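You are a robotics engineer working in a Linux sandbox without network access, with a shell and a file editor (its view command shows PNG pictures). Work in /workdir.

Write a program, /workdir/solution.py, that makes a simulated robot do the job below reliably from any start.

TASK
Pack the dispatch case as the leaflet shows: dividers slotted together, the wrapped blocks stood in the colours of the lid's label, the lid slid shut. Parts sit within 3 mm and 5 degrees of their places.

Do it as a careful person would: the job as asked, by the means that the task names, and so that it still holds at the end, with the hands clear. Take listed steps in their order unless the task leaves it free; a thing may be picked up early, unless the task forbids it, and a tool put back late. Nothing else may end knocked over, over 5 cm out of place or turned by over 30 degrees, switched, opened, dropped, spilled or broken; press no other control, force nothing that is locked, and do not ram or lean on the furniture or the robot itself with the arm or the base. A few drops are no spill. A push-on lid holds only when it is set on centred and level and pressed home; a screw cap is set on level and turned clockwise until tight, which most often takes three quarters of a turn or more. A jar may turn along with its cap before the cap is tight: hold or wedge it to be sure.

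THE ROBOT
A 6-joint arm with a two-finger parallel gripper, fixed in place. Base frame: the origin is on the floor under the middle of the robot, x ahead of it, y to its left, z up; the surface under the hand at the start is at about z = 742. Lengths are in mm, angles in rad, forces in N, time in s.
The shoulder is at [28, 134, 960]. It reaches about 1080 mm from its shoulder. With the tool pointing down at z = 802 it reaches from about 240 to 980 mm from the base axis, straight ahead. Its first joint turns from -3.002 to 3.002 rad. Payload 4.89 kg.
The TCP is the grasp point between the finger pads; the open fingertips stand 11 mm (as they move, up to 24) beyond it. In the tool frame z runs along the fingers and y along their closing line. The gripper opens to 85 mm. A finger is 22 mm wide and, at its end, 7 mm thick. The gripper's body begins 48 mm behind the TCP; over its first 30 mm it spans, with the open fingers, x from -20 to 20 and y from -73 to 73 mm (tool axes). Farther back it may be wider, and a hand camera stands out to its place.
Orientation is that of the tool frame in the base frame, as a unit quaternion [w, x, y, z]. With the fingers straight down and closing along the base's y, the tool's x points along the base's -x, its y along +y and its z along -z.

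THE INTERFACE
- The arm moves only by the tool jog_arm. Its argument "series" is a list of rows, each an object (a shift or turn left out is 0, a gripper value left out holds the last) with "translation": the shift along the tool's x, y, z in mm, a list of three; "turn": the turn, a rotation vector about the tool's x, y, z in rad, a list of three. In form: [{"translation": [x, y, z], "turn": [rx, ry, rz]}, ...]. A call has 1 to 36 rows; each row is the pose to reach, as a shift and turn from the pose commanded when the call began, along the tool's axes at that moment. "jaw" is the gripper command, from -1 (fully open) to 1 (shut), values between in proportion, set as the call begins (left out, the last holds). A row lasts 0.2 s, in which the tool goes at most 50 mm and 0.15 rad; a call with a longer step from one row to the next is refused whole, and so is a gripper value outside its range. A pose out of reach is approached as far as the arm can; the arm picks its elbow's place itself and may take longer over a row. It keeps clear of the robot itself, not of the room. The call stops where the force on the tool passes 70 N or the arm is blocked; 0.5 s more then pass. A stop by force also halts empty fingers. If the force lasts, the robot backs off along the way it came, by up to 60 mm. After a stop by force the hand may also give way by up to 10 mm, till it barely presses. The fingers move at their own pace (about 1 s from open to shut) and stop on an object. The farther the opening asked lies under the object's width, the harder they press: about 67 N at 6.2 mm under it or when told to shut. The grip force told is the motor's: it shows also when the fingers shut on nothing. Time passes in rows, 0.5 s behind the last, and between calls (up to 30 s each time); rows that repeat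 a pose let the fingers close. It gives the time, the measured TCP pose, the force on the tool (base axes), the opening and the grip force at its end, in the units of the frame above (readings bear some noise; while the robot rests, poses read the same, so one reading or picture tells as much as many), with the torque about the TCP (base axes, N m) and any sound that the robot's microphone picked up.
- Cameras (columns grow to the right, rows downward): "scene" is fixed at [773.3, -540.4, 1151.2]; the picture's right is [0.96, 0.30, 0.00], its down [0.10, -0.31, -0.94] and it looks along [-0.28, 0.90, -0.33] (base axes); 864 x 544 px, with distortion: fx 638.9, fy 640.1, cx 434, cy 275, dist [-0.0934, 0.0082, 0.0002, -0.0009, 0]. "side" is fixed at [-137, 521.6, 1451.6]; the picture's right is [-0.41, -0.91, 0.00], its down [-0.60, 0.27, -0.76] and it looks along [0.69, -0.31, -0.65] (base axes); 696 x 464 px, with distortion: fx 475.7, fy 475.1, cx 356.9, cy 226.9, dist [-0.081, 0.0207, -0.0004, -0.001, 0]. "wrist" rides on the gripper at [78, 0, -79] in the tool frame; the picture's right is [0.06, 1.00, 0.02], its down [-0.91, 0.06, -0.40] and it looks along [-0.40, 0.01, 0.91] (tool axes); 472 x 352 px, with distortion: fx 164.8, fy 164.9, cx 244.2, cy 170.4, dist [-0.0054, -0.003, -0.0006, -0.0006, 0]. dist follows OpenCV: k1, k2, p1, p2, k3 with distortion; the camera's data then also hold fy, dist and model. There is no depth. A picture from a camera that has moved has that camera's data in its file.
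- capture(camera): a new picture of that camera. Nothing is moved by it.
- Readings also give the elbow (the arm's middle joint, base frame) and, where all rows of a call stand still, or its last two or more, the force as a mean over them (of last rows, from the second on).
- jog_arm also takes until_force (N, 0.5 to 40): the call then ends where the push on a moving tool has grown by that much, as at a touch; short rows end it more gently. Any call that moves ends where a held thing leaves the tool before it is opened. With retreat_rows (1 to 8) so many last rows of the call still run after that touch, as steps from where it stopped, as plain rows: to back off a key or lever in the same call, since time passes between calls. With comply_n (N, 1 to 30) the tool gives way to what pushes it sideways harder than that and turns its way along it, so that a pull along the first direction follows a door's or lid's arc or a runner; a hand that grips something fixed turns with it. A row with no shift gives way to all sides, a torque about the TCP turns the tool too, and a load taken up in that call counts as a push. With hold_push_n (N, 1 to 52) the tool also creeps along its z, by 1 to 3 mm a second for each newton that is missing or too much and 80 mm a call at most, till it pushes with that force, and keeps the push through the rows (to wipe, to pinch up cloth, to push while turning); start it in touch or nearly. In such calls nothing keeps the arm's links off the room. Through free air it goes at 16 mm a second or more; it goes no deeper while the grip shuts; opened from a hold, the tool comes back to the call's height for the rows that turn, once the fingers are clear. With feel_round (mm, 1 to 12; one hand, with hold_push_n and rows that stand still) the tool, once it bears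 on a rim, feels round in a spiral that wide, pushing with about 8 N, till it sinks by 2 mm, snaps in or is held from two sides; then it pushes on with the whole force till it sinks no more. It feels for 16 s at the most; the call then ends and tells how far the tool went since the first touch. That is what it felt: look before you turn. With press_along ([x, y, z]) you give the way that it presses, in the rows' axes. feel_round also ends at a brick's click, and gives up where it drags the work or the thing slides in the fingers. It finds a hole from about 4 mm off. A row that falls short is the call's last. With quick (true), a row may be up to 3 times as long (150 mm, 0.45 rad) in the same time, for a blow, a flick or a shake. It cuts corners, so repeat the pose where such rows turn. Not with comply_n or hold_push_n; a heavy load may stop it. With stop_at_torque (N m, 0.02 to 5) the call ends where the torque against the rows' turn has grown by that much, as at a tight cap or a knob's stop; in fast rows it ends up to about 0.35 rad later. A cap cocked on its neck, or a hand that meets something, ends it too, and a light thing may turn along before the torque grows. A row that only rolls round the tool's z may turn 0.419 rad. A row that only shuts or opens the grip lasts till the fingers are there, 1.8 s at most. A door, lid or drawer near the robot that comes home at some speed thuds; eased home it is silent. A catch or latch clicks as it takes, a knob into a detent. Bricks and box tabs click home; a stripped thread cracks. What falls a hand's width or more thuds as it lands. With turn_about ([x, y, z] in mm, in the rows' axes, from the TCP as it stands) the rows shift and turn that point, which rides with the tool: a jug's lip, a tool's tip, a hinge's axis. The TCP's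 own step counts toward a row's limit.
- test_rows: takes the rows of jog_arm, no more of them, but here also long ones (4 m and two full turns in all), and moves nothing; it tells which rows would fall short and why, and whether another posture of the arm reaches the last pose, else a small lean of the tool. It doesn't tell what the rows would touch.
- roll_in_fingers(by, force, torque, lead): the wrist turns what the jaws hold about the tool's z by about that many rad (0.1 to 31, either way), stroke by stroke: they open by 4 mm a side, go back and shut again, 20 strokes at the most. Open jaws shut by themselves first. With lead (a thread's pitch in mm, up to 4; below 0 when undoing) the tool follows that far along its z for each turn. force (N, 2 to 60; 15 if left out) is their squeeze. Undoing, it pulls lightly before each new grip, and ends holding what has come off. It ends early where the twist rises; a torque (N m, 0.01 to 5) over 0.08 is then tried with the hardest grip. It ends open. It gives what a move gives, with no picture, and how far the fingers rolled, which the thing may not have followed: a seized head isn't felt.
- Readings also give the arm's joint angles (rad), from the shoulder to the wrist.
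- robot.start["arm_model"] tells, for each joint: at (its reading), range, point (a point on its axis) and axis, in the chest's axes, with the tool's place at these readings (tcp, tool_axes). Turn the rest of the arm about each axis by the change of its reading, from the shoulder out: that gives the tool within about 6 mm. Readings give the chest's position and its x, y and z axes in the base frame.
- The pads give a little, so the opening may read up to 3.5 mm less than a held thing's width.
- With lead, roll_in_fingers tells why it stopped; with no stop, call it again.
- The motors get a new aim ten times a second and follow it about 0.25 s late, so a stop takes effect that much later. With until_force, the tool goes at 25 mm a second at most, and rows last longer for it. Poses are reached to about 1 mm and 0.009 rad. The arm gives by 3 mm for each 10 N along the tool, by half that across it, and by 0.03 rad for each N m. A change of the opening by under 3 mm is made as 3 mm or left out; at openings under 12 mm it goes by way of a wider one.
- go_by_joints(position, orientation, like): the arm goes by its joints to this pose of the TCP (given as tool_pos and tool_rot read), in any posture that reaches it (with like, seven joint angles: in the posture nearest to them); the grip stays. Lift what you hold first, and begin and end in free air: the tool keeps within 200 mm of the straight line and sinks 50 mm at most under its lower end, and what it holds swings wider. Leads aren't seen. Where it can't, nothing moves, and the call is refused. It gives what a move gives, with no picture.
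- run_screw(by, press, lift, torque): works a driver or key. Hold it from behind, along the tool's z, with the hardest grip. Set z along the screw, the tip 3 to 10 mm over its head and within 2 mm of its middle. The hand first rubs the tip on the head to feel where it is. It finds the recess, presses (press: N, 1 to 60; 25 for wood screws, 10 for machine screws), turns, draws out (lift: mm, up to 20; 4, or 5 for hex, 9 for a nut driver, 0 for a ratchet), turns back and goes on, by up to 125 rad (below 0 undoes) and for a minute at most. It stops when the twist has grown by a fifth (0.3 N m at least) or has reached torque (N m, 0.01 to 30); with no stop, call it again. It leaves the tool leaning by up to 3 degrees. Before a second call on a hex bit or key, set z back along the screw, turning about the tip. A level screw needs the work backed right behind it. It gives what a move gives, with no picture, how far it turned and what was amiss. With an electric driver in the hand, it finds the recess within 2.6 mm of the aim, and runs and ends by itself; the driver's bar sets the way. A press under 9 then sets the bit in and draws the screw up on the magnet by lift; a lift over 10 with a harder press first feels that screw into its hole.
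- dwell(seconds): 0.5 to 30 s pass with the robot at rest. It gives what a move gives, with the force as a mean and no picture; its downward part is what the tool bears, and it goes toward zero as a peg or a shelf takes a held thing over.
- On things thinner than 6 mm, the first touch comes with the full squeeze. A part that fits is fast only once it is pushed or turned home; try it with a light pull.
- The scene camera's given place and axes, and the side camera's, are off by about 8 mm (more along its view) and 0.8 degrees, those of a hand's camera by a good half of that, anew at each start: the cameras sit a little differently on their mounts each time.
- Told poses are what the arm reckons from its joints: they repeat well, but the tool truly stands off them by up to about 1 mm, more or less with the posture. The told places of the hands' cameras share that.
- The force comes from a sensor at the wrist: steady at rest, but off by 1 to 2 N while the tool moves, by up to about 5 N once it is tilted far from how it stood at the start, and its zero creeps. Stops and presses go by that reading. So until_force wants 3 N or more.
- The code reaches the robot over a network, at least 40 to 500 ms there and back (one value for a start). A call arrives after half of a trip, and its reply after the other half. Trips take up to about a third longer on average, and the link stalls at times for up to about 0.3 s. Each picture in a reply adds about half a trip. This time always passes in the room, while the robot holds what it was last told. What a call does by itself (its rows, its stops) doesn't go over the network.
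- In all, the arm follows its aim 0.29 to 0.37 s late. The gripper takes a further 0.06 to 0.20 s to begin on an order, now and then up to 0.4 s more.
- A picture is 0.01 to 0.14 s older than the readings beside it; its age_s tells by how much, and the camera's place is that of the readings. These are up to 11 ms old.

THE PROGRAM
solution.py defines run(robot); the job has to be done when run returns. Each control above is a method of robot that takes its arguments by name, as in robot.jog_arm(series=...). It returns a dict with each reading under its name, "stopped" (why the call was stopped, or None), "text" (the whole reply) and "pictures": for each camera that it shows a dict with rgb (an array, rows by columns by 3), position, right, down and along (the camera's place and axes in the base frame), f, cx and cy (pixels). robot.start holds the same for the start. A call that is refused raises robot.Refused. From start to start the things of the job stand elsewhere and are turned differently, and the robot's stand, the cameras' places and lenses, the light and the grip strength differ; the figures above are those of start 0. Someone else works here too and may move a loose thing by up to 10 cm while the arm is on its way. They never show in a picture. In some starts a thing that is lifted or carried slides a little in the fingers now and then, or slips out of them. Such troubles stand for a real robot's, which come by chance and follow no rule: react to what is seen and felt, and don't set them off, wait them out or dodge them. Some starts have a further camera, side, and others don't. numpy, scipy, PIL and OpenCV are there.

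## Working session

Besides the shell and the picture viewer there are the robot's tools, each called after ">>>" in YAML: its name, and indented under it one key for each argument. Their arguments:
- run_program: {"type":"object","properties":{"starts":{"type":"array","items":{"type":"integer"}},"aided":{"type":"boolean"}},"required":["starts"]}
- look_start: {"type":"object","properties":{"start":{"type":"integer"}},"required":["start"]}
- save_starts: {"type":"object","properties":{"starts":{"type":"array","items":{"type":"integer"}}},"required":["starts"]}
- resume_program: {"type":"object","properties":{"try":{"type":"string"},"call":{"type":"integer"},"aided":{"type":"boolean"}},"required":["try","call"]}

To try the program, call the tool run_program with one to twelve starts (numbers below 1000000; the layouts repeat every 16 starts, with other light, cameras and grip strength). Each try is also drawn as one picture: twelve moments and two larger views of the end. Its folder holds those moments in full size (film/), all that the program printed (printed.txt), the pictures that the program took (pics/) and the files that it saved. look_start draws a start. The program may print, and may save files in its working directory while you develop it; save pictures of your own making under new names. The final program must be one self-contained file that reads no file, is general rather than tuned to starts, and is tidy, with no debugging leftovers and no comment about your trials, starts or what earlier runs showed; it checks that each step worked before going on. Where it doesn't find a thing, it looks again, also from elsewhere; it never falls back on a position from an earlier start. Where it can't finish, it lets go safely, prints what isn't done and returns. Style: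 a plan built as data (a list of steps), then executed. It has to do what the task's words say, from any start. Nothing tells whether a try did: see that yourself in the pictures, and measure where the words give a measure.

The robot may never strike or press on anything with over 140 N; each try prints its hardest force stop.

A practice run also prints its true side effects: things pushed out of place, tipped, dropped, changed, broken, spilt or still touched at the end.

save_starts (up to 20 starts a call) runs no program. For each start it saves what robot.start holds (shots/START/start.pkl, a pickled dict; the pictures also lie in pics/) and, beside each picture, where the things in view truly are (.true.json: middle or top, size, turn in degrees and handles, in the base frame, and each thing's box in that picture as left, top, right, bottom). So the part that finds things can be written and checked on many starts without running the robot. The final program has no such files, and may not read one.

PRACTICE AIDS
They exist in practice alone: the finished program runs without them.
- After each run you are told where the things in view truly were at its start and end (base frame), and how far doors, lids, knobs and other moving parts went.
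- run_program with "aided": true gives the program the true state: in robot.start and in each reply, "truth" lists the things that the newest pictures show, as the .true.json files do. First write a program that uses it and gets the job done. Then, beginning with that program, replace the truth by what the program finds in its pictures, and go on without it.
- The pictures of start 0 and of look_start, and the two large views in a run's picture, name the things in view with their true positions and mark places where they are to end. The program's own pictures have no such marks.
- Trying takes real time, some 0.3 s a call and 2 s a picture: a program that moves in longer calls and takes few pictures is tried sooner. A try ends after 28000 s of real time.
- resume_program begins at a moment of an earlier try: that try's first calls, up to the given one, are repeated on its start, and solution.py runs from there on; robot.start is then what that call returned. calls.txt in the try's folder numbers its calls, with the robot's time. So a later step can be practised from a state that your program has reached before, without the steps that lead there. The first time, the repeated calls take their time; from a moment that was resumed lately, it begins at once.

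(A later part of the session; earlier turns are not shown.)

```bash
cd /workdir && cat src/p4_bench.py
```

```text
# ---------------------------------------------------------------- the bench

BENCH_Z = 742.0
CRUISE = 175.0
CAMERA_OUT = 80.0
JOINT_BALL = np.array([60 * np.divide(way, np.linalg.norm(way)) for way in product((-1, 0, 1), repeat=3) if any(way)])
ON_BENCH, ANY_WAY = (6, 6, 0, 0, 0, 0.15, 0), (5, 5, 5, 0.15, 0.15, 0.15, 0)
SEARCHES = {  # kind: the turn that leaves it alike, the heights of its foot, the least score that it is seen with
    "long": (PI, (0, 4), 0.48), "short": (PI, (0, 4), 0.48), "block": (PI / 2, (0,), 0.28),
}
LEDGES = (0, 7, 15, 37, 58, 69, 81)     # the heights at which a dropped part may lie


class Bench:
    """Knows what stands where, from the pictures of the hand camera, and moves the hand about above it all."""

    def __init__(self, robot, arm):
        self.robot, self.arm = robot, arm
        self.bracket, self.mount = inv(arm.pose) @ told_pose(robot.start["pictures"]["wrist"]), np.eye(4)
        self.z, self.scale, self.ground = BENCH_Z, 1.0, np.zeros(3)
        self.case = self.leaflet = self.grid = self.heights = None
        self.palettes, self.label = dict(TONES), {}
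        self.loose = []         # parts on the bench
        self.packed = []        # parts in the case, in its frame
        self.held = None        # the part in the hand, in the tool's frame
        self.doubtful = []      # what seemed a part from afar, but not from near by
        self.missing = set()    # the kinds of which a part may have fallen over

    def model(self, kind):
        return Thing(kind, np.eye(4), self.scale)

    @property
    def lid(self):
        return next((part for part in self.loose if part.kind == "lid"), None)

    def wanted(self, kind):
        """How many parts of a kind are still to be packed."""
        return COUNTS[kind] - sum(part.kind == kind for part in self.packed)

    def things(self, *ignored):
        """All known things but the ignored ones; what is packed goes with the case."""
        things = [thing for thing in [self.case, self.leaflet] + self.loose if thing and thing not in ignored]
        return things + [part.moved(self.case.pose) for part in self.packed if self.case in things]

    # ---- room to move

    def bulk(self, tool, opening):
        """Points all over the hand and the wrist joints."""
        joints = self.arm.wrist(tool)[:, None] + JOINT_BALL
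        return np.vstack([apply(tool, hand_points(round(opening))), *joints])

    def load(self, tool):
        """Points all over the hand as it is now and what it holds."""
        points = self.bulk(tool, self.arm.opening)
        return np.vstack([points, self.held.moved(tool).outline()]) if self.held else points

    def clearance(self, points, *ignored):
        """How far the points keep from the known things."""
        return min(thing.distances(points).min() for thing in self.things(*ignored))

    def crowding(self, points):
        """How deep the points may reach into things that are no part of the job."""
        cells = (points[:, 1::-1] - self.grid[0, 0, 1::-1]) / (self.grid[0, 1, 0] - self.grid[0, 0, 0])
        heights = map_coordinates(self.heights, cells.T, order=0, mode="nearest")
        return (heights - np.abs(points[:, 2] - self.z)).max(initial=0.0)

    def free_spots(self, radius, count=10):
        """Places of the bare bench, well within reach, that leave the most room round a part of that radius."""
        cells = self.grid.reshape(-1, 3)
        room = cv2.distanceTransform(np.uint8(self.heights == 0), cv2.DIST_L2, 5).ravel() * 5
        room = np.min([room] + [thing.distances(cells + 4 * UP) for thing in self.things()], axis=0)
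        cost = np.linalg.norm(cells[:, :2] - self.arm.aim[:2, 3], axis=1) - 15 * np.minimum(room - radius, 45)
        cost += 20 * np.maximum(0, np.abs(np.linalg.norm(cells[:, :2] - self.arm.shoulder[:2], axis=1) - 650) - 190)
        spots = []
        for _ in range(count):
            spots.append(cells[cost.argmin()])
            cost[np.linalg.norm(cells - spots[-1], axis=1) < 30] = np.inf
        return spots

    def cruise(self, *tools):
        """The height of the TCP at which the hand, turned as in any of these poses, passes over everything."""
        hang = max(tool[2, 3] - self.load(tool)[:, 2].min() for tool in tools)
        top = max([self.z + RIM] + [part.outline()[:, 2].max() for part in self.loose])
        return max(self.z + CRUISE, top + hang + 20)

    def rise(self):
        for _ in range(2):
            lack = self.cruise(self.arm.aim) - self.arm.aim[2, 3]
            if lack > 1:
                self.arm.move(self.arm.within_reach(shift(z=lack) @ self.arm.aim), step=25)

    def passable(self, tool):
        return self.arm.posture(tool)[1] > 3 and not (self.leaflet and self.leaflet.distances(self.load(tool)[::5]).min() < 20)

    def travel(self, goal, **options):
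        """Goes up, across and down to the goal, keeping in front of the leaflet."""
        arm = self.arm
        level = self.cruise(arm.aim, *arm.path(arm.aim, goal))
        start, over = (arm.within_reach(shift(z=max(0.0, level - pose[2, 3])) @ pose) for pose in (arm.aim, goal))
        for back in range(0, 160, 30):
            corners = [start, arm.nearer(start, back), arm.nearer(over, back), over]
            if all(map(self.passable, arm.path(*corners[1:3]))):
                break
        across = [pose for a, b in zip(corners, corners[1:]) for pose in arm.path(a, b)]
        if not arm.follow(arm.path(arm.aim, start, 25) + across + arm.path(over, goal, 25) + [goal], **options):
            raise Trouble("the arm was stopped on its way")

    # ---- looking

    def look(self):
        picture = self.robot.capture(camera="wrist")["pictures"]["wrist"]
        view = View(picture, self.bracket, self.mount, self.arm.opening)
        view.balance(self.ground, self.z)
        view.covers = self.things(self.leaflet)
        view.covers += [self.held.moved(view.tool)] if self.held else []
        return view

    def look_from(self, xy, height, roll=0.0, lean=0.0):
        """A view with the TCP over `xy`, or as near as the arm gets; at roll 0 the camera is on the robot's side."""
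        pose = pointing_down(*xy, self.z + height, self.arm.bearing(xy) + PI + roll, lean)
        if self.held:
            pose[2, 3] = max(pose[2, 3], self.cruise(pose))
        self.travel(self.arm.within_reach(pose, 30))
        return self.look()

    def sweep(self, wide=False):
        """Views all along the bench, from in front of the leaflet."""
        middle = apply(inv(self.leaflet.pose), self.case.pose[:3, 3])[0]
        way, side = (1.3, 1) if wide else (1.0, -1)
        stops = [(x - side * CAMERA_OUT, -200, side * PI / 2, 0.0) for x in (-240, -80, 80, 230, 380)]
        stops += [(x, -190, 0.0, 0.15) for x in (420, 220, 20, -200)]
        return [self.look_from(apply(self.leaflet.pose, (middle + way * x, y, 0))[:2], 190, roll, lean)
                for x, y, roll, lean in stops]

    # ---- finding things

    def colour_of(self, thing, views):
        return colour_name(tone_of(thing, views), self.palettes[thing.kind]) if thing.kind in SWATCHES else ""

    def find_lid(self, views, middle, radius, spread=ON_BENCH, height=0):
        lid = best_fit(candidates(self.model("lid"), views, middle, radius, self.z + height, 4, cell=3), views, spread)
        return lid if lid and lid.score > 0.45 else None

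    def find_case(self, views, middle, radius):
        guesses = candidates(self.model("case"), views, middle, radius, self.z, 3, cell=3, period=2 * PI)
        guesses += [guess.nudged(turn(z=PI)) for guess in guesses]
        case = best_fit(filter(None, guesses + [self.case]), views)
        if not case or case.score < 0.4:
            raise Trouble("the case is not to be seen")
        self.case = case
        for view in views:
            view.covers = [cover for cover in view.covers if cover.kind != "case"] + [case]

    @staticmethod
    def fit_leaflet(foot, views, shifts, scales):
        guesses = [replace(foot.nudged(shift(x=along)), scale=scale) for along, scale in product(shifts, scales)]
        return best_fit([foot] + guesses, views, (30, 8, 0, 0, 0, 0.04, 0.1), (16, 10, 6, 3, 1.5))

    def find_leaflet(self, views):
        away = unit(self.arm.bearing(self.case.xy))
        feet = candidates(Thing("leaflet", np.eye(4)), views, self.case.xy + 120 * away, 220, self.z, 30, 4, cover=self.case)
        feet = [foot.nudged(turn(z=PI * (foot.pose[:2, 1] @ away < 0))) for foot in feet]
        feet = [foot for foot in feet if (foot.xy - self.case.xy) @ foot.pose[:2, 1] > 55]
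        feet = [foot for foot in feet if self.colour_of(foot, views)][:3] + feet[:12:3]
        fits = [self.fit_leaflet(foot, views, (-30, 30), (0.92,)) for foot in feet]
        leaflet = max(fits, key=lambda fit: fit.score + 0.15 * bool(self.colour_of(fit, views)), default=None)
        if not leaflet or leaflet.score < 0.35:
            raise Trouble("the leaflet is not to be seen")
        self.leaflet = leaflet

    def find_standing(self, kinds, views):
        """Adds the parts of these kinds that stand on the bench or in the rack, the surest first."""
        found = []
        for kind in kinds:
            period, feet, least = SEARCHES[kind]
            for foot in feet:
                for guess in candidates(self.model(kind), views, self.case.xy, 560, self.z + foot, 150, period=period):
                    if guess.score > 0.8 * least and self.colour_of(guess, views):
                        part = self.refit(guess, views)
                        part = replace(part, score=part.score * np.sqrt(guess.score), colour=self.colour_of(part, views))
                        if part.score > least and part.colour and abs(part.pose[2, 3] - guess.pose[2, 3]) < 3:
                            found.append(part)
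        for part in sorted(found, key=lambda part: -part.score):
            if self.clearance(part.points(SWATCHES[part.kind])) > 8:
                self.loose.append(replace(part, score=part.score / (1 + sum(map(part.may_be, self.doubtful)))))

    def unsure(self):
        return [part for part in self.loose if part.kind in SEARCHES and part.score < SEARCHES[part.kind][2] + 0.07]

    def find_fallen(self, kind, views):
        """Adds a part of the kind that lies on its side, if a closer look bears one out."""
        model, unsure = self.model(kind).resting((0, 1, 0)), self.unsure()
        guesses = [guess for height in LEDGES
                   for guess in candidates(model, views, self.case.xy, 480, self.z + height, 16, 2.5, 2 * PI)]
        guesses = [settle(guess, views, ANY_WAY, pivot=model.middle) for guess in guesses if self.colour_of(guess, views)]
        guesses = [guess for guess in guesses if self.clearance(guess.outline(), *unsure) > -2.2]
        for _ in range(3):
            guesses = [guess for guess in guesses if guess.score > 0.3 and not any(map(guess.may_be, self.loose))]
            if not guesses:
                return
            guess = max(guesses, key=lambda guess: guess.score)
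            middle = (guess.pose @ guess.middle)[:2, 3]
            near = [self.look_from(middle, 150, roll) for roll in (-2.3, -0.8, 0.8, 2.3)]
            flipped = guess.nudged(model.middle @ turn(x=PI) @ inv(model.middle))
            part = best_fit([guess, flipped], near, ANY_WAY, (5, 3, 2, 1.5), model.middle)
            level = model.moved(shift(*middle, self.z) @ turn(z=yaw_of(part.pose @ inv(model.pose))))
            level = self.refit(level, near)
            part = level if level.score > part.score - 0.05 else part
            if part.score > 0.6 and self.colour_of(part, near):
                ghosts = [other for other in unsure if part.distances(other.outline()).min() < 10]
                self.loose = [other for other in self.loose if other not in ghosts]
                return self.loose.append(replace(part, colour=self.colour_of(part, near)))
            guesses = [other for other in guesses if not other.may_be(guess)]

    @staticmethod
    def refit(part, views):
        """The part, fitted to the views without tilting it."""
        if part.kind in NOTCHES and not part.fallen:
            return best_fit([part.nudged(shift(x=x)) for x in (0, -5, 5)], views, (4, 4, 1.5, 0, 0, 0.1, 0))
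        return settle(part, views, pivot=inv(part.pose) @ shift(*(part.pose @ part.middle)[:3, 3]))

    def take_stock(self, views):
        """Finds the case and all loose parts anew, and how high everything else on the bench stands."""
        self.find_case(views, self.case.xy, 150)
        self.leaflet = self.fit_leaflet(self.leaflet, views, (-70, -35, 0, 35, 70), (0.87, 1.0))
        lids = (self.find_lid(views, self.case.xy, 450, ANY_WAY if height else ON_BENCH, height) for height in LEDGES)
        lid = next(filter(None, lids), None)
        fallen = [self.refit(part, views) for part in self.loose if part.fallen]
        self.loose = ([lid] if lid else []) + [part for part in fallen if part.score > 0.5]
        self.find_standing(filter(self.wanted, COUNTS), views)
        for kind in self.missing.intersection(COUNTS):
            if sum(part.kind == kind for part in self.loose if part not in self.unsure()) < self.wanted(kind):
                self.find_fallen(kind, views)
        self.missing.clear()
        self.grid = plane_grid(self.case.xy, 620, self.z, 5)
        heights, cells = relief(views, self.grid, self.case), self.grid.reshape(-1, 3) + 4 * UP
        for thing in self.things():
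            heights[thing.distances(cells).reshape(heights.shape) < 12] = 0
        self.heights = cv2.dilate(heights, np.ones((3, 3), np.uint8))

    def survey(self, wide=False):
        self.loose = [part for part in self.loose if part.fallen]
        self.take_stock(self.sweep(wide))

    def check_case(self, view, least=0.6):
        """Follows small shifts of the case."""
        guesses = [self.case.nudged(shift(x, y)) for x, y in ((0, 0), (7, 0), (-7, 0), (0, 7), (0, -7))]
        case = best_fit(guesses, [view], (5, 5, 0, 0, 0, 0.05, 0), (6, 3, 2, 1.5))
        if case.score < least:
            raise Trouble("the case is not where it was")
        self.case = case

    # ---- the first look round

    def spot_lid(self):
        """Looks for the lid from high up, first where the scene camera points."""
        scene = self.robot.start["pictures"]["scene"]
        eye, along = np.array(scene["position"]), np.array(scene["along"])
        bearing = self.arm.bearing(eye + along * (self.z + 60 - eye[2]) / along[2])
        for aside in (0.0, 0.5, -0.5, -1.0, 0.1, 1.0):
            view = self.look_from(self.arm.shoulder[:2] + 480 * unit(bearing + aside), 300, lean=0.2)
            lid = self.find_lid([view], view.pose[:2, 3], 450, (8, 8, 15, 0, 0, 0.1, 0))
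            if lid:
                return lid, view
        raise Trouble("the lid is not to be seen")

    def calibrate(self, things, views, reaches):
        score = calibrate(self.mount, list(product(things, views)), reaches)
        if score < 0.45:
            self.mount[:] = np.eye(4)
            raise Trouble("the views don't agree")
        self.z, self.scale = things[0].pose[2, 3], things[0].scale

    def get_bearings(self):
        """Finds everything, reads the label, and measures the camera's mount, the bench's height and the scale."""
        self.case, self.heights, self.loose = None, None, []
        lid, lookout = self.spot_lid()
        over = lid.xy + 30 * unit(self.arm.bearing(lid.xy))
        views = [lookout] + [self.look_from(over, 135, roll) for roll in (-2.4, -0.9, 0.7, 2.2)]
        self.calibrate([lid], views, (10, 8, 6, 4, 2.5, 1.5))
        ring = lid.points([[(*unit(angle) * (115, 95), 0) for angle in np.linspace(0, 2 * PI, 60)]])
        around = np.vstack([colours[seen] for colours, seen in (view.colours(ring) for view in views)])
        self.ground = np.log(np.median(around, axis=0) + 10)
        for view in views:
            view.balance(self.ground, self.z)
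        self.label = read_label(lid, views)
        if not all(self.label.values()):
            raise Trouble("the label can't be read")
        self.find_case(views, lid.xy, 380)
        over = self.case.xy - 70 * unit(self.arm.bearing(self.case.xy))
        views += [self.look_from(over, 190, roll) for roll in (PI / 2, -PI / 2)]
        self.find_leaflet(views)
        sweep = self.sweep()
        self.calibrate([lid, self.case], views + sweep, (4, 2.5, 1.5, 1.5))
        self.leaflet.pose[2, 3] = self.z
        self.take_stock(sweep)
        self.learn_wrappers(sweep)

    def right_way_round(self, lid):
        """Those of the lid's twins in which its label reads as it did at first."""
        view = self.look_from(lid.xy + CAMERA_OUT * unit(self.arm.bearing(lid.xy)), CRUISE)
        faults = {twin: sum(colour not in ("", self.label[cell]) for cell, colour in read_label(twin, [view]).items())
                  for twin in lid.twins()}
        return [twin for twin in faults if faults[twin] == min(faults.values())]

    def learn_wrappers(self, views):
        """Measures how the wrappers look in this light: from silver over dark to copper they are ever redder."""
        palette = TONES["block"]
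        names = np.array(sorted(self.label.values(), key=lambda name: palette[name][1]))
        blocks = [part for part in self.loose if part.kind == "block"]
        if len(blocks) >= len(names):
            tones = np.array(sorted((tone_of(block, views) for block in blocks[:len(names)]), key=lambda tone: tone[1]))
            self.palettes["block"] = {name: (*np.median(tones[names == name], axis=0), *palette[name][2:])
                                      for name in set(self.label.values())}
            for block in blocks:
                block.colour = self.colour_of(block, views)

    def raise_by(self, error):
        """Takes up a felt error of height: everything seen, and so the camera too, is that much higher."""
        self.z += error
        for thing in [self.case, self.leaflet] + self.loose:
            thing.pose = shift(z=error) @ thing.pose
        self.mount[:] = inv(self.bracket) @ shift(z=-error) @ self.bracket @ self.mount
```

```bash
cd /workdir && sed -n 1,330p src/p5_skills.py
```

```text
# ---------------------------------------------------------------- handling the parts

@dataclass(frozen=True)
class Hold:
    """How a kind of thing is held."""
    width: float            # between the pads
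    tips: float             # the height of the fingertips on it
    room: float             # how much wider the jaws open
    sure: float             # the least share of its edges that a close look must bear out
    slant: float = -12.0    # how much higher the fingertips go for each rad that the hand leans
    play: tuple = ()        # how far it may sit off in the fingers: x, y, z and the turns about them


DIVIDER_HOLD = Hold(BOARD, DIVIDER_TOP - 13, 16, 0.62, play=(0, 0.3, 0, 0, 0, 0.004))
HOLDS = {
    "long": DIVIDER_HOLD,
    "short": DIVIDER_HOLD,
    "block": Hold(BLOCK_SIDE, BLOCK_TOP - 12, 12, 0.36, play=(1, 0, 1, 0, 0.02, 0)),
    "lid": Hold(KNOB_WIDTH, 10, 20, 0.6, FINGER_HALF, play=(2, 1, 4, 0.02, 0.03, 0.05)),
    "case": Hold(WALL, RIM - 10, 12, 0.6),
}
FALLEN_PLAY = (1, 0.3, 1, 0, 0.04, 0.004)
PROP_ANGLE = 0.12
SOFT_SQUEEZE = 0.68     # how far under its width a block is gripped: from 1 mm on, the jaws would dent it
RELEASE_ROOM = 4.0
HOVER = 55.0
SAG = 12.0              # how far a part may slide down in the fingers and still be held
LEANS = (0.0, 0.25, -0.25, 0.45, -0.45, 0.65, -0.65, 0.85, -0.85)


@dataclass
class Grip:
    pose: np.ndarray        # of the tool, in the frame of the part
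    width: float
    lean: float = 0.0
    up: tuple = (0, 0, 1)   # the part's axis that points up when it is set down from this grip


class Hand:
    """Takes parts from the bench, however they lie, and sets them down."""

    def __init__(self, bench):
        self.bench, self.arm = bench, bench.arm
        self.grip = None
        self.left_at_case = False   # whether the part that was last fetched left the hand over the case

    # ---- choosing a grip

    def upright_grip(self, kind, yaw=0.0, lean=0.0, x=0.0):
        scale = self.bench.scale
        width, height = HOLDS[kind].width * scale, HOLDS[kind].tips * scale + 3 + HOLDS[kind].slant * abs(lean)
        return Grip(pointing_down(x * scale, 0, height, yaw, lean) @ shift(z=3 - fingertip(width)), width, abs(lean))

    def grips(self, part):
        """The ways to take a part. One that has fallen over is taken aslant, to be turned up by a quarter turn:
        a block onto its foot, a flat divider onto its end, and from there onto its foot."""
        up = up_axis(part.pose)
        if up[2]:
            return [self.upright_grip(part.kind, lean=lean) for lean in LEANS if up[2] > 0]
        if part.kind == "block":
            next_up, width, depths = UP, BLOCK_SIDE * part.scale, (19, 42)
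        elif up[1]:
            next_up, width, depths = np.eye(3)[0], DIVIDER_TOP * part.scale, (5.2, 30)
        else:
            next_up, width, depths = UP, BOARD * part.scale, (18, 24)
        corner = (up + next_up) * np.ptp(part.shape.boxes[0], axis=0) / 2 * part.scale - depths @ np.array([up, next_up])
        grips = []
        for lean, side in product((0.45, 0.62, 0.79, 0.95), (1, -1)):
            y, z = side * np.cross(up, next_up), -np.cos(lean) * up - np.sin(lean) * next_up
            tips = part.middle @ shift(*corner + FINGER_HALF * (np.sin(lean) * up + np.cos(lean) * next_up))
            tips[:3, :3] = np.column_stack([np.cross(y, z), y, z])
            pose = tips @ shift(z=-fingertip(width))
            if self.headroom(part.resting(next_up).pose @ pose, width) > 0:
                grips.append(Grip(pose, width, 1 + abs(lean - 0.79), tuple(next_up)))
        return grips

    @staticmethod
    def headroom(tool, opening):
        """The height of the hand's lowest point, less a margin that grows away from the fingertips."""
        points = hand_points(round(opening))
        return (apply(tool, points)[:, 2] - 0.1 * np.maximum(0, -points[:, 2])).min()

    def merit(self, tool, opening, *ignored):
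        """How well the hand can stand at a pose; below 0 it can't."""
        bench = self.bench
        if not self.arm.reaches(tool, shift(z=HOVER + 15) @ tool) or self.headroom(tool, opening) < bench.z:
            return -100.0
        points = bench.bulk(tool, opening)
        room = bench.clearance(points, *ignored) - 1.3
        drawbacks = bench.crowding(points) / 40 + 0.1 * self.arm.posture(tool)[0] ** 2
        return min(room, 4.0) / (1 + drawbacks) if room > 0 else room

    def best_grip(self, parts, *ignored):
        """The best of the least slanted grips that there is room for, as (part, its twin, grip), or None."""
        options = [(part, twin, grip) for part in parts for twin in part.twins() for grip in self.grips(twin)]
        for _, group in groupby(sorted(options, key=lambda option: option[2].lean), lambda option: option[2].lean):
            group = list(group)
            merits = [self.merit(twin.pose @ grip.pose, grip.width + HOLDS[part.kind].room, part, *ignored)
                      * (1 + part.score) for part, twin, grip in group]
            if max(merits) > 0:
                return group[np.argmax(merits)]
        return None

    # ---- taking and letting go

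    def inspect(self, part, grip):
        """Looks at a part closely from two sides, ending above the grip, and corrects its place and colour."""
        bench, opening = self.bench, grip.width + HOLDS[part.kind].room
        hovers = [shift(z=HOVER) @ part.pose @ grip.pose]
        aside = max((hovers[0] @ turn(z=roll) for roll in (PI / 2, -PI / 2)), key=lambda tool: self.merit(tool, opening))
        if self.merit(aside, opening) > 0:
            hovers.insert(0, aside)
        views = []
        for hover in hovers:
            bench.travel(hover, jaw=jaw_command(opening))
            views.append(bench.look())
        seen = bench.refit(part, views)
        _log("seen", part.kind, (inv(part.pose) @ seen.pose)[:3, 3], round(seen.score, 2))
        if seen.score < HOLDS[part.kind].sure:
            bench.doubtful.append(part)
            raise Trouble("the part is not where it was")
        part.pose, part.colour = seen.pose, bench.colour_of(seen, views)
        part.kind in SWATCHES and _log("tone", part.kind, tone_of(seen, views), part.colour)

    def holding(self):
        held = self.bench.held
        if held and held.kind == "block":
            return self.arm.mean_squeeze() > 0.35
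        return bool(held) and self.arm.squeeze > 5 and abs(self.arm.opening + 1 - self.grip.width) < 3.2

    def close_on(self, kind, width):
        """Shuts the jaws on a part. A block is first squared up, then pinched till a light grip takes."""
        arm = self.arm
        if kind != "block":
            return arm.jaws(width - 3 if width > 30 else 0)
        arm.jaws(width - 0.2)
        for enough in np.linspace(1.4, 0.6, 6):
            arm.jaws(width + RELEASE_ROOM)
            arm.jaws(width - SOFT_SQUEEZE)
            if arm.squeeze > enough and arm.mean_squeeze() > enough - 0.2:
                break

    def grasp(self, part, grip):
        """Goes down from above the grip and closes on the part."""
        bench, arm = self.bench, self.arm
        goal = part.pose @ grip.pose
        if not (arm.move(shift(z=24) @ goal, step=15, rest=1) and arm.move(goal, step=4, until_force=6)):
            raise Trouble("the fingers met something on the way down")
        off = inv(goal) @ arm.pose
        self.close_on(part.kind, grip.width)
        self.grip, bench.loose = grip, [other for other in bench.loose if other is not part]
        bench.held = replace(part, pose=inv(grip.pose @ shift(x=off[0, 3], z=off[2, 3]) @ turn(y=rotvec(off)[1])))
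        if not self.holding():
            self.let_go()
            raise Trouble("the fingers didn't close on the part")

    def lift(self):
        self.arm.move_by(20 * UP, step=7)
        if not self.holding():
            raise Trouble("the part has slipped out of the fingers")

    def release_opening(self):
        return max(13.0, self.grip.width + RELEASE_ROOM)

    def let_go(self, wider=0.0):
        self.arm.jaws(self.release_opening() + wider)
        self.left_at_case = np.linalg.norm(self.arm.pose[:2, 3] - self.bench.case.xy) < CASE_X - WALL / 2
        self.bench.held = None

    def check_held(self, view):
        """The held part as the view shows it in the fingers."""
        held = self.bench.held
        if not self.holding():
            raise Trouble("the part has slipped out of the fingers")
        play = FALLEN_PLAY if held.fallen else HOLDS[held.kind].play
        pads = inv(held.pose) @ shift(z=fingertip(self.arm.opening) - 6)
        seen = settle(held.moved(view.tool), [view], (*play, 0), (6, 4, 2.5, 1.5), pads)
        return seen.moved(inv(view.tool))

    def places(self, model):
        """Where a part may be set down. A divider would hardly stand on its end, so it is leant against the case."""
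        bench = self.bench
        if not model.fallen:
            spots = bench.free_spots(np.linalg.norm(model.outline()[:, :2], axis=1).max())
            return [model.moved(shift(*spot) @ turn(z=yaw)) for spot in spots for yaw in np.arange(8) * PI / 4]
        out = RIM * np.tan(PROP_ANGLE) + BOARD / 2 + 2
        feet = [turn(z=yaw) @ shift(along, (across + out) * bench.scale, 0.4) @ turn(x=PROP_ANGLE)
                for yaw, across, half in ((PI, CASE_Y, CASE_X), (PI / 2, CASE_X, CASE_Y), (0, CASE_Y, CASE_X))
                for along in np.linspace(22 - half, half - 22, 5)]
        return [model.moved(bench.case.pose @ foot @ turn(z=flip)) for foot in feet for flip in (0, PI)]

    def set_down(self):
        """Stands the held part on a free place of the bench."""
        bench, arm, held = self.bench, self.arm, self.bench.held

        def merit(place):
            room = bench.clearance(place.outline(), place.fallen and bench.case) - 10
            hand = self.merit(place.pose @ inv(held.pose), self.release_opening() + 6)
            return min(room, hand) / (1 + bench.crowding(place.outline()) / 5)

        places = self.places(held.resting(self.grip.up))
        merits = np.array([merit(place) for place in places]) * np.linspace(1, 0.7, len(places))
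        places = [places[k] for k in np.argsort(-merits) if merits[k] > 0]
        if not places:
            raise Trouble("there is no room to set the part down")
        place = next((place for place in places if self.best_grip([place])), places[0])
        bench.travel(shift(z=HOVER + 10) @ place.pose @ inv(held.pose))
        view, before = bench.look(), bench.case.pose
        if place.fallen:
            bench.check_case(view, 0.45)
            place = place.moved(bench.case.pose @ inv(before))
        goal = place.pose @ inv(self.check_held(view).pose)
        near = shift(z=SAG) @ goal
        arm.move(shift(z=HOVER + 7) @ goal)
        arm.follow(arm.path(arm.aim, near, 5) + arm.path(near, shift(z=-1) @ goal, 1), until_force=4)
        if held.kind in NOTCHES and not place.fallen and arm.pose[2, 3] > goal[2, 3] + 3:
            arm.move(goal, step=1.5, until_force=18)      # levels a divider that hangs askew
        self.let_go(wider=6)
        arm.move_by(40 * UP, step=8)
        bench.loose.append(place)

    # ---- making room

    def roomier_place(self, suits):
        """The nearest pose to which the case can be drawn so that `suits()` holds, with a little to spare."""
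        bench, case = self.bench, self.bench.case
        sides = [point for z in (2, 30, 60) for edge in rectangle(-CASE_X, CASE_X, -CASE_Y, CASE_Y, z)
                 for point in np.linspace(*edge, 32)]

        def drawn(x, y, yaw):
            return case.nudged(shift(x, y) @ turn(z=yaw))

        def passes(move):
            points = drawn(*move).points(sides)
            return bench.clearance(points, case) > 3 and not bench.crowding(points[case.distances(points) > 35])

        moves = np.array(list(product(range(-140, 141, 20), range(-140, 141, 20), (0, -0.2, 0.2, -0.4, 0.4))))
        for move in sorted(moves, key=lambda move: np.linalg.norm(move * (1, 1, 100))):
            if all(passes(move * part) for part in (1, 0.75, 0.5, 0.25)):
                bench.case = drawn(*0.85 * move)
                suited = suits() and self.wall_grip(case.pose, drawn(*move).pose)
                bench.case = case
                if suited:
                    return drawn(*move).pose
        raise Trouble("there is no room to move the case")

    def wall_grip(self, *poses):
        """A grip on the case's end wall that the hand has room for with the case at each of the poses, or None."""
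        def merit(grip):
            return min(self.merit(pose @ grip.pose, 25, self.bench.case) for pose in poses)

        grip = max((self.upright_grip("case", yaw, x=WALL / 2 - CASE_X) for yaw in (PI / 2, -PI / 2)), key=merit)
        return grip if merit(grip) > 0 else None

    def draw_case(self, suits):
        """Draws the case a little way over the bench by its end wall."""
        bench = self.bench
        goal = self.roomier_place(suits)
        grip = self.wall_grip(bench.case.pose, goal)
        self.inspect(bench.case, grip)
        self.grasp(bench.case, grip)
        self.arm.move(goal @ grip.pose, step=3, rest=1, until_force=20)
        self.let_go(wider=6)
        self.arm.move_by(30 * UP, step=10)
        bench.case.pose = goal
        bench.find_case([bench.look_from(bench.case.xy, CRUISE, roll) for roll in (-1, 1)], bench.case.xy, 150)

    def clear_way_to(self, part):
        """Moves what keeps the hand from a part: the case, or else a neighbour."""
        others = [other for other in self.bench.loose if other is not part]
        others = sorted(others, key=lambda other: other.distances(part.outline()).min())[:5]
        if self.best_grip([part], *others):
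            culprits = [other for other in others if self.best_grip([part], other)] + others
            choice = next(filter(None, (self.best_grip([other]) for other in culprits)), None)
            if choice:
                return self.take(*choice) and self.set_down()
        elif self.best_grip([part], self.bench.case, *others):
            return self.draw_case(lambda: self.best_grip([part], *others))
        raise Trouble("the hand can't get at the part")

    # ---- fetching

    def take(self, part, twin, grip):
        """Takes and lifts a part, unless it proves to be of another colour from near by. Returns whether it did."""
        part.pose, expected = twin.pose, part.colour
        self.inspect(part, grip)
        if part.colour == expected:
            self.grasp(part, grip)
            self.lift()
        return part.colour == expected

    def fetch(self, kind, colour, wanted):
        """Takes one of the `wanted` likeliest parts of a kind and colour, upright and with the hand upright.

        A part that can only be taken aslant is first set down elsewhere.
        """
        bench, self.left_at_case = self.bench, False
        for _ in range(8):
            parts = [part for part in bench.loose if (part.kind, part.colour) == (kind, colour)]
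            parts = sorted(parts, key=lambda part: -part.score - part.fallen)[:wanted]
            if not parts:
                bench.missing.add(kind)
                raise Trouble("no such part is to be seen")
            choice = self.best_grip([part for part in parts if part.fallen]) or self.best_grip(parts)
            if not choice:
                self.clear_way_to(parts[0])
            elif self.take(*choice):
                if not self.grip.lean:
                    return
                self.set_down()
        raise Trouble("the hand can't get at the part")


# ---------------------------------------------------------------- packing the case

WIGGLES = ((0, 2, 0), (0, 2, 1), (0, 2, -1), (2, 3, 0), (-2, 3, 0), (3, 3, 1), (-3, 3, -1))  # along, across, twist
QUARTERS = np.arange(4) * PI / 2


class Packer:
    """The steps of the job and their checks. A step raises Trouble where it can't go on."""

    def __init__(self, robot):
        self.arm = Arm(robot)
        self.bench = Bench(robot, self.arm)
        self.hand = Hand(self.bench)
        self.seen_in_cell = False
```

```bash
cd /workdir && sed -n 331,640p src/p5_skills.py; cat src/p6_plan.py; cat dev/tail.py; cat build.sh
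```

```text
    def place(self, x, y, z=FLOOR, yaw=0.0):
        """A pose in the case's frame, given in nominal sizes."""
        return shift(*np.multiply((x, y, z), self.bench.scale)) @ turn(z=yaw)

    def point_at(self, x, y, z, yaws):
        """Holds the shut fingers over a point of the case. Returns the pose in which they would touch it, and a view."""
        bench = self.bench

        def contact(yaw):
            return bench.case.at(x, y, z) @ pointing_down(0, 0, fingertip(0), yaw)

        yaw = max(yaws, key=lambda yaw: self.hand.merit(shift(z=5) @ contact(yaw), 0))
        bench.travel(shift(z=RIM - z + 20) @ contact(yaw), jaw=1.0)
        view = bench.look()
        bench.check_case(view)
        return contact(yaw), view

    def feel(self, contact, margin, force):
        """Sets the fingers down and lifts them again. Returns how much higher than at `contact` they met something."""
        arm, above = self.arm, self.arm.aim[2, 3] - contact[2, 3]
        near, beyond = shift(z=margin) @ contact, shift(z=-margin - 4) @ contact
        arm.move(shift(z=above - 8) @ contact, step=15)
        free = arm.follow(arm.path(arm.aim, near, 5) + arm.path(near, beyond, 1), until_force=force)
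        error = arm.pose[2, 3] - contact[2, 3]
        arm.move_by((above - error) * UP, step=15)
        return -np.inf if free else error

    def look_round(self):
        self.bench.get_bearings()

    def rim_is_felt(self):
        """Feels whether the case's rim is where the pictures put it, and takes up the small error that is left."""
        if self.bench.heights is None:
            return False
        error = self.feel(self.point_at(WALL / 2 - CASE_X, 0, RIM, QUARTERS)[0], 8, 5)
        if abs(error) < 10:
            self.bench.raise_by(error)
        return abs(error) < 10

    # ---- bringing a part to its place

    def line_up(self, place):
        """Brings the held part to a pose in the case's frame, going by pictures that show both."""
        bench = self.bench
        for _ in range(4):
            view = bench.look()
            bench.check_case(view)
            seen = self.hand.check_held(view)
            held = bench.held if seen.kind == "block" else seen     # a block shows badly against the dark case
            error = inv(view.tool) @ bench.case.pose @ place @ inv(held.pose)
            _log("error", error[:3, 3], rotvec(error) * 1000)
            if self.arm.correct(error, step=4, rest=2, until_force=6) <= 1:
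                return

    def hold_over(self, place, above):
        """Lines the held part up `above` its place, turned so that the hand has most room.

        Returns from how far above the place the part has to be let go, as the hand doesn't fit deep into the case.
        """
        bench = self.bench

        def tool(yaw, height):
            return bench.case.pose @ shift(z=height) @ place @ turn(z=yaw) @ inv(bench.held.pose)

        for drop in np.arange(1, 45, 1.5):
            merit, yaw = max((self.hand.merit(tool(yaw, drop), self.hand.release_opening()), yaw)
                             for yaw in np.arange(0, 2 * PI, SEARCHES[bench.held.kind][0]))
            if merit > 0:
                bench.travel(tool(yaw, above + 10))
                self.line_up(shift(z=above) @ place @ turn(z=yaw))
                return drop
        raise Trouble("the hand has no room at the case")

    # ---- dividers

    def work_down(self, goal, free):
        """Lowers the held divider to the goal. Where it bears on an edge, it is wiggled there till it sinks in."""
        arm = self.arm
        for _ in range(5):
            pose = goal
            if not arm.move(goal, step=2.5, rest=2, until_force=8):
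                pose = shift(z=max(0, round(arm.pose[2, 3] - goal[2, 3] - 2))) @ goal
                arm.move(pose, step=2, rest=2)
            for along, across, twist in WIGGLES:
                if arm.force[2] - free < 2:
                    break
                print("wiggle", along, across, twist, round(arm.force[2] - free, 1))
                sweep = [0, 0.5, 1, 0.5, 0, -0.5, -1, -0.5, 0]
                arm.follow([pose @ shift(along, across * k) @ turn(z=twist * LEAST_TURN) for k in sweep] + [pose] * 3)
            if arm.force[2] - free >= 2 or not self.hand.holding():
                return False
            if pose[2, 3] - goal[2, 3] < 0.5:
                return True
        return False

    def slot_divider(self, kind, x, y, yaw):
        bench, arm = self.bench, self.arm
        self.hand.fetch(kind, next(iter(TONES[kind])), bench.wanted(kind))
        rim, sill = (np.array([RIM, SILL]) - FLOOR) * bench.scale
        above = rim + SAG + 2
        drop = self.hold_over(self.place(x, y, yaw=yaw), above)
        start, free = arm.aim, arm.force[2]
        goals = [shift(z=round(height - above)) @ start for height in (rim - 3, sill - 3, drop)]
        if not all(self.work_down(goal, free) for goal in goals) and arm.pose[2, 3] > goals[-1][2, 3] + 8:
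            arm.move(start, step=5, until_force=10)
            raise Trouble("the divider doesn't go in")
        self.hand.let_go()
        arm.move(start, step=12)

    def divider_is_seated(self, kind, x, y, yaw):
        """Looks whether the divider is in its grooves, presses it home with the fingertips and feels its height."""
        bench = self.bench
        divider = Thing(kind, self.place(x, y, yaw=yaw), bench.scale)
        contact, view = self.point_at(x, y, FLOOR + DIVIDER_TOP, (yaw, yaw + PI))
        if settle(divider.moved(bench.case.pose), [view], (0, 1, 0, 0, 0, 0, 0), (2.5, 1.5)).score < 0.28:
            return False
        for force in (8, 20):
            proud = self.feel(contact, 4, force)
            print(kind, "proud", round(proud, 1))
            if not 2 < proud < 20:
                break
        if abs(proud) <= 2:
            bench.packed.append(divider)
        return divider in bench.packed

    # ---- blocks

    def stand_block(self, column, row):
        bench, arm = self.bench, self.arm
        colour = bench.label[column, row]
        wanted = list(bench.label.values()).count(colour) - sum(part.colour == colour for part in bench.packed)
        self.hand.fetch("block", colour, wanted)
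        above = (RIM - FLOOR) * bench.scale + 4
        drop = self.hold_over(self.place(column * PITCH, row * PITCH), above)
        start = arm.aim
        arm.move_by((drop - above) * UP, step=3, until_force=5)
        if start[2, 3] - arm.pose[2, 3] < above - drop - 6 or self.hand.check_held(bench.look()).score < 0.26:
            arm.move(start, step=10)
            raise Trouble("the block doesn't go in")
        self.hand.let_go()
        self.seen_in_cell = True
        arm.move(shift(z=8) @ start, step=12, rest=1)

    def block_is_in(self, column, row):
        """Looks at the cell: from three sides, unless the block was just seen going in."""
        bench = self.bench
        if not self.hand.left_at_case:
            return False
        sure, self.seen_in_cell = self.seen_in_cell, False
        block = Thing("block", self.place(column * PITCH, row * PITCH), bench.scale, colour=bench.label[column, row])
        cell = block.moved(bench.case.pose).xy
        views = [bench.look()] if sure else [bench.look_from(cell, 150, roll) for roll in (-1.6, 0, 1.6)]
        bench.check_case(views[-1])
        seen = settle(block.moved(bench.case.pose), views, (2, 2, 0, 0, 0, 0.1, 0))
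        off = np.abs((inv(bench.case.pose @ block.pose) @ seen.pose)[:2, 3]).max()
        _log("block in", round(seen.score, 2), round(off, 1))
        if seen.score > 0.25 if sure else seen.score > 0.42 and off < 3:
            bench.packed.append(block)
        return block in bench.packed

    # ---- the lid

    def lid_place(self, gap=0.0):
        """The lid's pose in the case's frame when it is `gap` from shut."""
        return shift(x=gap) @ self.place(WALL - CASE_X + LID_X, 0, (SILL + LIP - BOARD) / 2)

    def lid_at(self, gap):
        return self.bench.model("lid").moved(self.bench.case.pose @ self.lid_place(gap))

    def gap_of(self, lid):
        return (inv(self.lid_at(0).pose) @ lid.pose)[0, 3]

    @property
    def full_gap(self):
        """How far the lid is from shut when it lies just before its grooves."""
        return (2 * CASE_X - WALL) * self.bench.scale + 4

    def knob_grips(self, gaps, yaws):
        """The grips on the lid's knob that the hand has room for at these gaps, each with its merit."""
        for lean, yaw in product(LEANS[:5], yaws):
            grip = self.hand.upright_grip("lid", yaw, lean)
            merit = min(self.hand.merit(self.lid_at(gap).at(z=3) @ grip.pose, 40, self.bench.lid) for gap in gaps)
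            if merit > 0:
                yield grip, merit * (2 - np.cos(yaw)) / (1 + 6 * abs(lean))

    def entering_grips(self):
        bench = self.bench
        if bench.clearance(self.lid_at(self.full_gap).outline(), bench.case, bench.lid) > 8:
            yield from self.knob_grips((self.full_gap, LID_X), QUARTERS)

    def lid_has_room(self):
        return any(self.entering_grips()) and any(self.knob_grips((LID_X, 0), QUARTERS[1::2]))

    def take_lid(self):
        hand, lid = self.hand, self.bench.lid
        if not lid:
            raise Trouble("the lid is not to be seen")
        options = [(merit * hand.merit(twin.pose @ grip.pose, 40, lid), twin, grip)
                   for twin, (grip, merit) in product(self.bench.right_way_round(lid), self.entering_grips())]
        if not any(merit > 0 for merit, *_ in options):
            hand.clear_way_to(lid)
            raise Trouble("the hand had no room at the lid")
        hand.take(lid, *max(options, key=lambda option: option[0])[1:])

    def held_lid_gap(self):
        view = self.bench.look()
        self.bench.check_case(view, 0.45)
        return self.gap_of(self.hand.check_held(view).moved(view.tool))

    def find_grooves(self):
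        """Brings the held lid's edge into its grooves. Returns what the upward force read while the lid hung free."""
        bench, arm = self.bench, self.arm
        bench.travel(self.lid_at(self.full_gap).at(z=30) @ inv(bench.held.pose))
        for z in (0, 0.8, -0.8, 1.6, -1.6):
            self.line_up(shift(z=z) @ self.lid_place(self.full_gap))
            start, free, entered = arm.aim, arm.force[2], False
            try:
                arm.move_by(-12 * bench.case.pose[:3, 0], step=1.5, rest=3, until_force=4)
                entered = self.held_lid_gap() < self.full_gap - 8
            finally:
                if not entered:
                    arm.move(start, step=5, rest=1)
            if entered:
                return free
        raise Trouble("the lid doesn't go into its grooves")

    def enter_lid(self):
        """Takes the lid by its knob and slides it half way in, giving way where the grooves bear it up or down."""
        bench, arm = self.bench, self.arm
        if not self.lid_has_room():
            bench.survey()
        if not self.lid_has_room():
            self.hand.draw_case(self.lid_has_room)
        self.take_lid()
        free = self.find_grooves()
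        try:
            for stroke in (10, 20, 20, 25):
                give = np.clip(round((arm.force[2] - free) / 2.4), -1, 1)
                arm.move_by(give * UP - stroke * bench.case.pose[:3, 0], step=5, rest=3, until_force=6)
            if not self.hand.holding():
                raise Trouble("the lid has slipped out of the fingers")
        finally:
            self.hand.let_go(wider=4)
            arm.move_by(40 * UP, step=10)

    def lid_gap(self):
        """Looks how far the lid is from shut; infinitely far if it doesn't lie in its grooves."""
        bench = self.bench
        view = bench.look_from(bench.case.at(x=20)[:2, 3], CRUISE)
        bench.find_case([view], bench.case.xy, 100)
        seen = best_fit(map(self.lid_at, range(0, 140, 7)), [view], (5, 2, 2, 0.02, 0.03, 0.03, 0))
        print("lid", (inv(self.lid_at(0).pose) @ seen.pose)[:3, 3].round(1), round(seen.score, 2), round(bench.case.score, 2))
        off = np.linalg.norm((seen.pose - self.lid_at(self.gap_of(seen)).pose)[:3, 3])
        return self.gap_of(seen) if seen.score > 0.6 and off < 3 + self.gap_of(seen) / 20 else np.inf

    def lid_is_in(self):
        return self.lid_gap() < self.full_gap

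    def push_lid(self):
        """Pushes the lid home by its knob with one finger: lying loose in its grooves, it can't bind."""
        bench, arm, gap = self.bench, self.arm, self.lid_gap()
        grips = list(self.knob_grips((gap, 0), QUARTERS[1::2])) if gap < self.full_gap else []
        if not grips:
            raise Trouble("the lid can't be pushed")
        grip, room = max(grips, key=lambda option: option[1])[0], HOLDS["lid"].room
        start, near, home = (self.lid_at(x).at(z=3) @ grip.pose for x in (gap, min(gap, 5) - room / 2, -1.5 - room / 2))
        bench.travel(shift(z=25) @ start, jaw=jaw_command(grip.width + room))
        if arm.move(start, step=4, until_force=4):
            arm.follow(arm.path(start, near, 5) + arm.path(near, home, 1) + [home], until_force=8)
        arm.move_by(3 * bench.case.pose[:3, 0])
        arm.move_by(30 * UP, step=10)

    def lid_is_shut(self):
        return self.lid_gap() < 2

    # ---- when something has gone wrong

    def get_clear(self):
        """Lifts the hand clear, and notes a part that is no longer in it."""
        bench = self.bench
        bench.rise()
        if bench.held and not self.hand.holding():
            bench.missing.add(bench.held.kind)
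            self.hand.let_go()

    def recover(self, attempt):
        """Looks at everything afresh, and sets a held part down to be taken anew."""
        self.get_clear()
        if self.bench.heights is not None:
            self.bench.survey(wide=attempt % 2 == 0)
        if self.bench.held:
            self.hand.set_down()

    def give_up(self):
        """Sets down what the hand still holds, and lifts the hand clear."""
        for _ in range(3):
            with suppress(Trouble):
                self.get_clear()
                if self.bench.held:
                    self.hand.set_down()
                return self.bench.rise()


# ---------------------------------------------------------------- the job

ATTEMPTS = 6


def plan():
    """The leaflet's steps in its order, each as (name, action, check, their arguments)."""
    divider, block = (Packer.slot_divider, Packer.divider_is_seated), (Packer.stand_block, Packer.block_is_in)
    steps = [("find the parts and read the label", Packer.look_round, Packer.rim_is_felt, ())]
    steps += [(f"slot in long divider {n}", *divider, ("long", 0, y * PITCH, 0)) for n, y in enumerate((0.5, -0.5), 1)]
    steps += [(f"slot in short divider {n}", *divider, ("short", x * PITCH, 0, PI / 2)) for n, x in enumerate((-1, 0, 1), 1)]
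    steps += [(f"stand block {n} of row {m}", *block, (column, row))
              for m, row in enumerate(ROWS, 1) for n, column in enumerate(COLUMNS, 1)]
    return steps + [("enter the lid in its grooves", Packer.enter_lid, Packer.lid_is_in, ()),
                    ("slide the lid shut", Packer.push_lid, Packer.lid_is_shut, ())]


def carry_out(packer, name, action, check, arguments):
    """Does a step and checks it; after a mishap, takes stock and tries again. Returns whether it is done."""
    for attempt in range(ATTEMPTS):
        try:
            if attempt:
                packer.recover(attempt)
                if check(packer, *arguments):
                    return True
            action(packer, *arguments)
            if check(packer, *arguments):
                return True
            print(f"{name}: the check failed")
        except Trouble as trouble:
            print(f"{name}: {trouble}")
    return False


def run(robot):
    packer, steps = Packer(robot), plan()
    for index, step in enumerate(steps):
        if not carry_out(packer, *step):
            packer.give_up()
            print("Not done:", "; ".join(name for name, *_ in steps[index:]))
            return
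    print("The case is packed and shut.")


# ======== development logging
import sys as _sys, time as _time, pickle as _pickle, builtins as _b, traceback as _tb
np.set_printoptions(precision=2, suppress=True, linewidth=200)
_L=[]; _FITS=[]; _N=[0]; _TR={}; _VIEWS={}; _B=[None]; _OUT=[]; _STATES={}; _TRUTHS={}
def _log(*a): _L.append(f"[{_N[0]}] "+" ".join(str(x) for x in a))
def print(*a): _log("PRINT",*a); _OUT.append(f"[{_N[0]}]"+" ".join(str(x) for x in a)[:110])
class _Robot:
    def __init__(s,r): s.r=r; s.last=None; s.start=r.start; s.Refused=r.Refused; s.truth(r.start)
    def truth(s,o,jaw=False):
        for t in o.get('truth') or []:
            p=np.array(t['centre'],float); old=_TR.setdefault(t['name'],[])
            if not any(np.linalg.norm(p-q)<2.5 and abs(y-t.get('yaw',0))<2.5 for q,y in old):
                old.append((p,t.get('yaw',0))); _log("TRUTH",t['name'],t['centre'],t.get('yaw'),t.get('foot_top_z'))
        b=_B[0]
        if o.get('truth'): _TRUTHS[_N[0]]=o['truth']
        if b is not None and b.held and o.get('truth') and 'tool_pos' in o and not jaw:
            w,x,y,z=o['tool_rot']; T=shift(*o['tool_pos']); T[:3,:3]=Rotation.from_quat([x,y,z,w]).as_matrix()
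            c=b.held.points((0,0,b.held.shape.top/2))
            ts=[(apply(inv(T),t['centre'])-c,t) for t in o['truth'] if b.held.kind in t['name']]
            if ts:
                d,t=min(ts,key=lambda a:np.linalg.norm(a[0]))
                if s.last is None: s.last=(d,t['tilt']); s.mine=np.linalg.norm(d)<10; s.mine and _log('INHAND',d,t['tilt'])
                elif s.mine and (np.linalg.norm(d-s.last[0])>2.3 or abs(t['tilt']-s.last[1])>2): s.last=(d,t['tilt']); _log('SLID',b.held.kind,d.round(1),t['tilt'])
        elif 'tool_pos' in o: s.last=None
    def __getattr__(s,n):
        def call(**k):
            o=getattr(s.r,n)(**k); _N[0]+=1; s.truth(o,'jaw' in k)
            if n=='dwell': _log('dwell',o['gripper_force'])
            elif n!='capture':
                f=_sys._getframe(1)
                while f.f_code.co_name in ('follow','move','move_by','jaws','_follow'): f=f.f_back
                snd=[x for x in o['text'].split('\n') if 'sound' in x.lower() or 'reach' in x.lower() or 'thud' in x.lower() or 'click' in x.lower()]
                _log(f.f_code.co_name,f.f_lineno,len(k.get('series',[])),{a:round(b,2) if isinstance(b,float) else b for a,b in k.items() if a!='series'} or '','t',o['time'],o['tool_pos'],'F',o.get('mean force',o['ft_force']),'T',o['torque'],'op',o['opening'],o['gripper_force'],o['stopped'] or '',snd or '')
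            return o
        return call
_settle=settle
def best_fit(guesses,views,*how):
    g=list(guesses); r=max((_settle(x,views,*how) for x in g),key=lambda t:t.score,default=None)
    return r and _note(g[0],r,views)
def settle(thing,views,*a,**k): return _note(thing,_settle(thing,views,*a,**k),views)
def _note(thing,r,views):
    f=_sys._getframe(2)
    while f.f_code.co_name in ('<genexpr>','<listcomp>','best_fit','refit'): f=f.f_back
    if len(views)<=4 and f.f_code.co_name not in('find_lid',):
        d=inv(thing.pose)@r.pose
        _log('  fit',f.f_code.co_name,r.kind,r.colour,r.pose[:3,3],round(np.degrees(yaw_of(r.pose)),1),'d',d[:3,3],(rotvec(d)*1000).round(0),'sc',round(r.score,2))
        for v in views: _FITS.append((getattr(v,'n',0),r.kind,r.pose,r.scale,r.score,f.f_code.co_name,r.colour,r.fallen))
    return r
_look=Bench.look
def _lk(self,*a,**k):
    v=_look(self,*a,**k); v.n=_N[0]; _B[0]=self
    _VIEWS[v.n]=dict(opening=self.arm.opening,mount=self.mount.copy(),bracket=self.bracket,ground=self.ground,z=self.z,by=_sys._getframe(1).f_code.co_name,
        covers=[(c.kind,c.pose.copy(),c.scale,c.score,c.colour,c.fallen) for c in v.covers])
    return v
Bench.look=_lk
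_stock=Bench.take_stock
def _ts(self,*a,**k):
    t=_time.process_time(); r=_stock(self,*a,**k)
    _log('STOCK',round(_time.process_time()-t,1),'z',round(self.z,1),'scale',round(self.scale,3),'mount',self.mount[:3,3],rotvec(self.mount)*1000)
    for t in [self.case,self.leaflet]+self.loose: _log('    ',t.kind,t.colour,t.pose[:3,3],round(np.degrees(yaw_of(t.pose)),1),round(t.pose[2,2],2),round(t.score,2))
    return r
Bench.take_stock=_ts
def _flat(x):
    if isinstance(x,Thing): return ('THING',dict(x.__dict__))
    if isinstance(x,list): return [_flat(y) for y in x]
    if isinstance(x,dict): return {k:_flat(v) for k,v in x.items()}
    return x
_plan=plan
def plan():
    def wrap_(name,act):
        def f(*a):
            _log('=====',name); p=a[0]
            _STATES.setdefault(name,(_N[0],_pickle.dumps(_flat({k:v for k,v in p.bench.__dict__.items() if k not in('robot','arm','grid')}|{'shoulder':p.arm.shoulder,'aim':p.arm.aim,'gridmid':None if p.bench.grid is None else p.bench.grid[124,124]}))))
            return act(*a)
        return f
    return [(n,wrap_(n,a),*g) for n,a,*g in _plan()]
_run=run
def run(robot):
    try: _run(_Robot(robot))
    except Exception: _log(_tb.format_exc()); _OUT.append(_tb.format_exc()[-600:])
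    finally:
        open('log.txt','w').write("\n".join(_L)+"\n"); _pickle.dump((_VIEWS,_FITS),open('views.pkl','wb')); _pickle.dump((_STATES,_TRUTHS),open('states.pkl','wb'))
        _b.print("\n".join(_OUT[-1:]),'cpu',round(_time.process_time()))
#!/bin/bash
cd /workdir; if [ "$1" = final ]; then cat src/p*.py > solution.py; else cat src/p*.py dev/tail.py $1 > solution.py; fi; python3 -c "import solution" && wc -l solution.py
```

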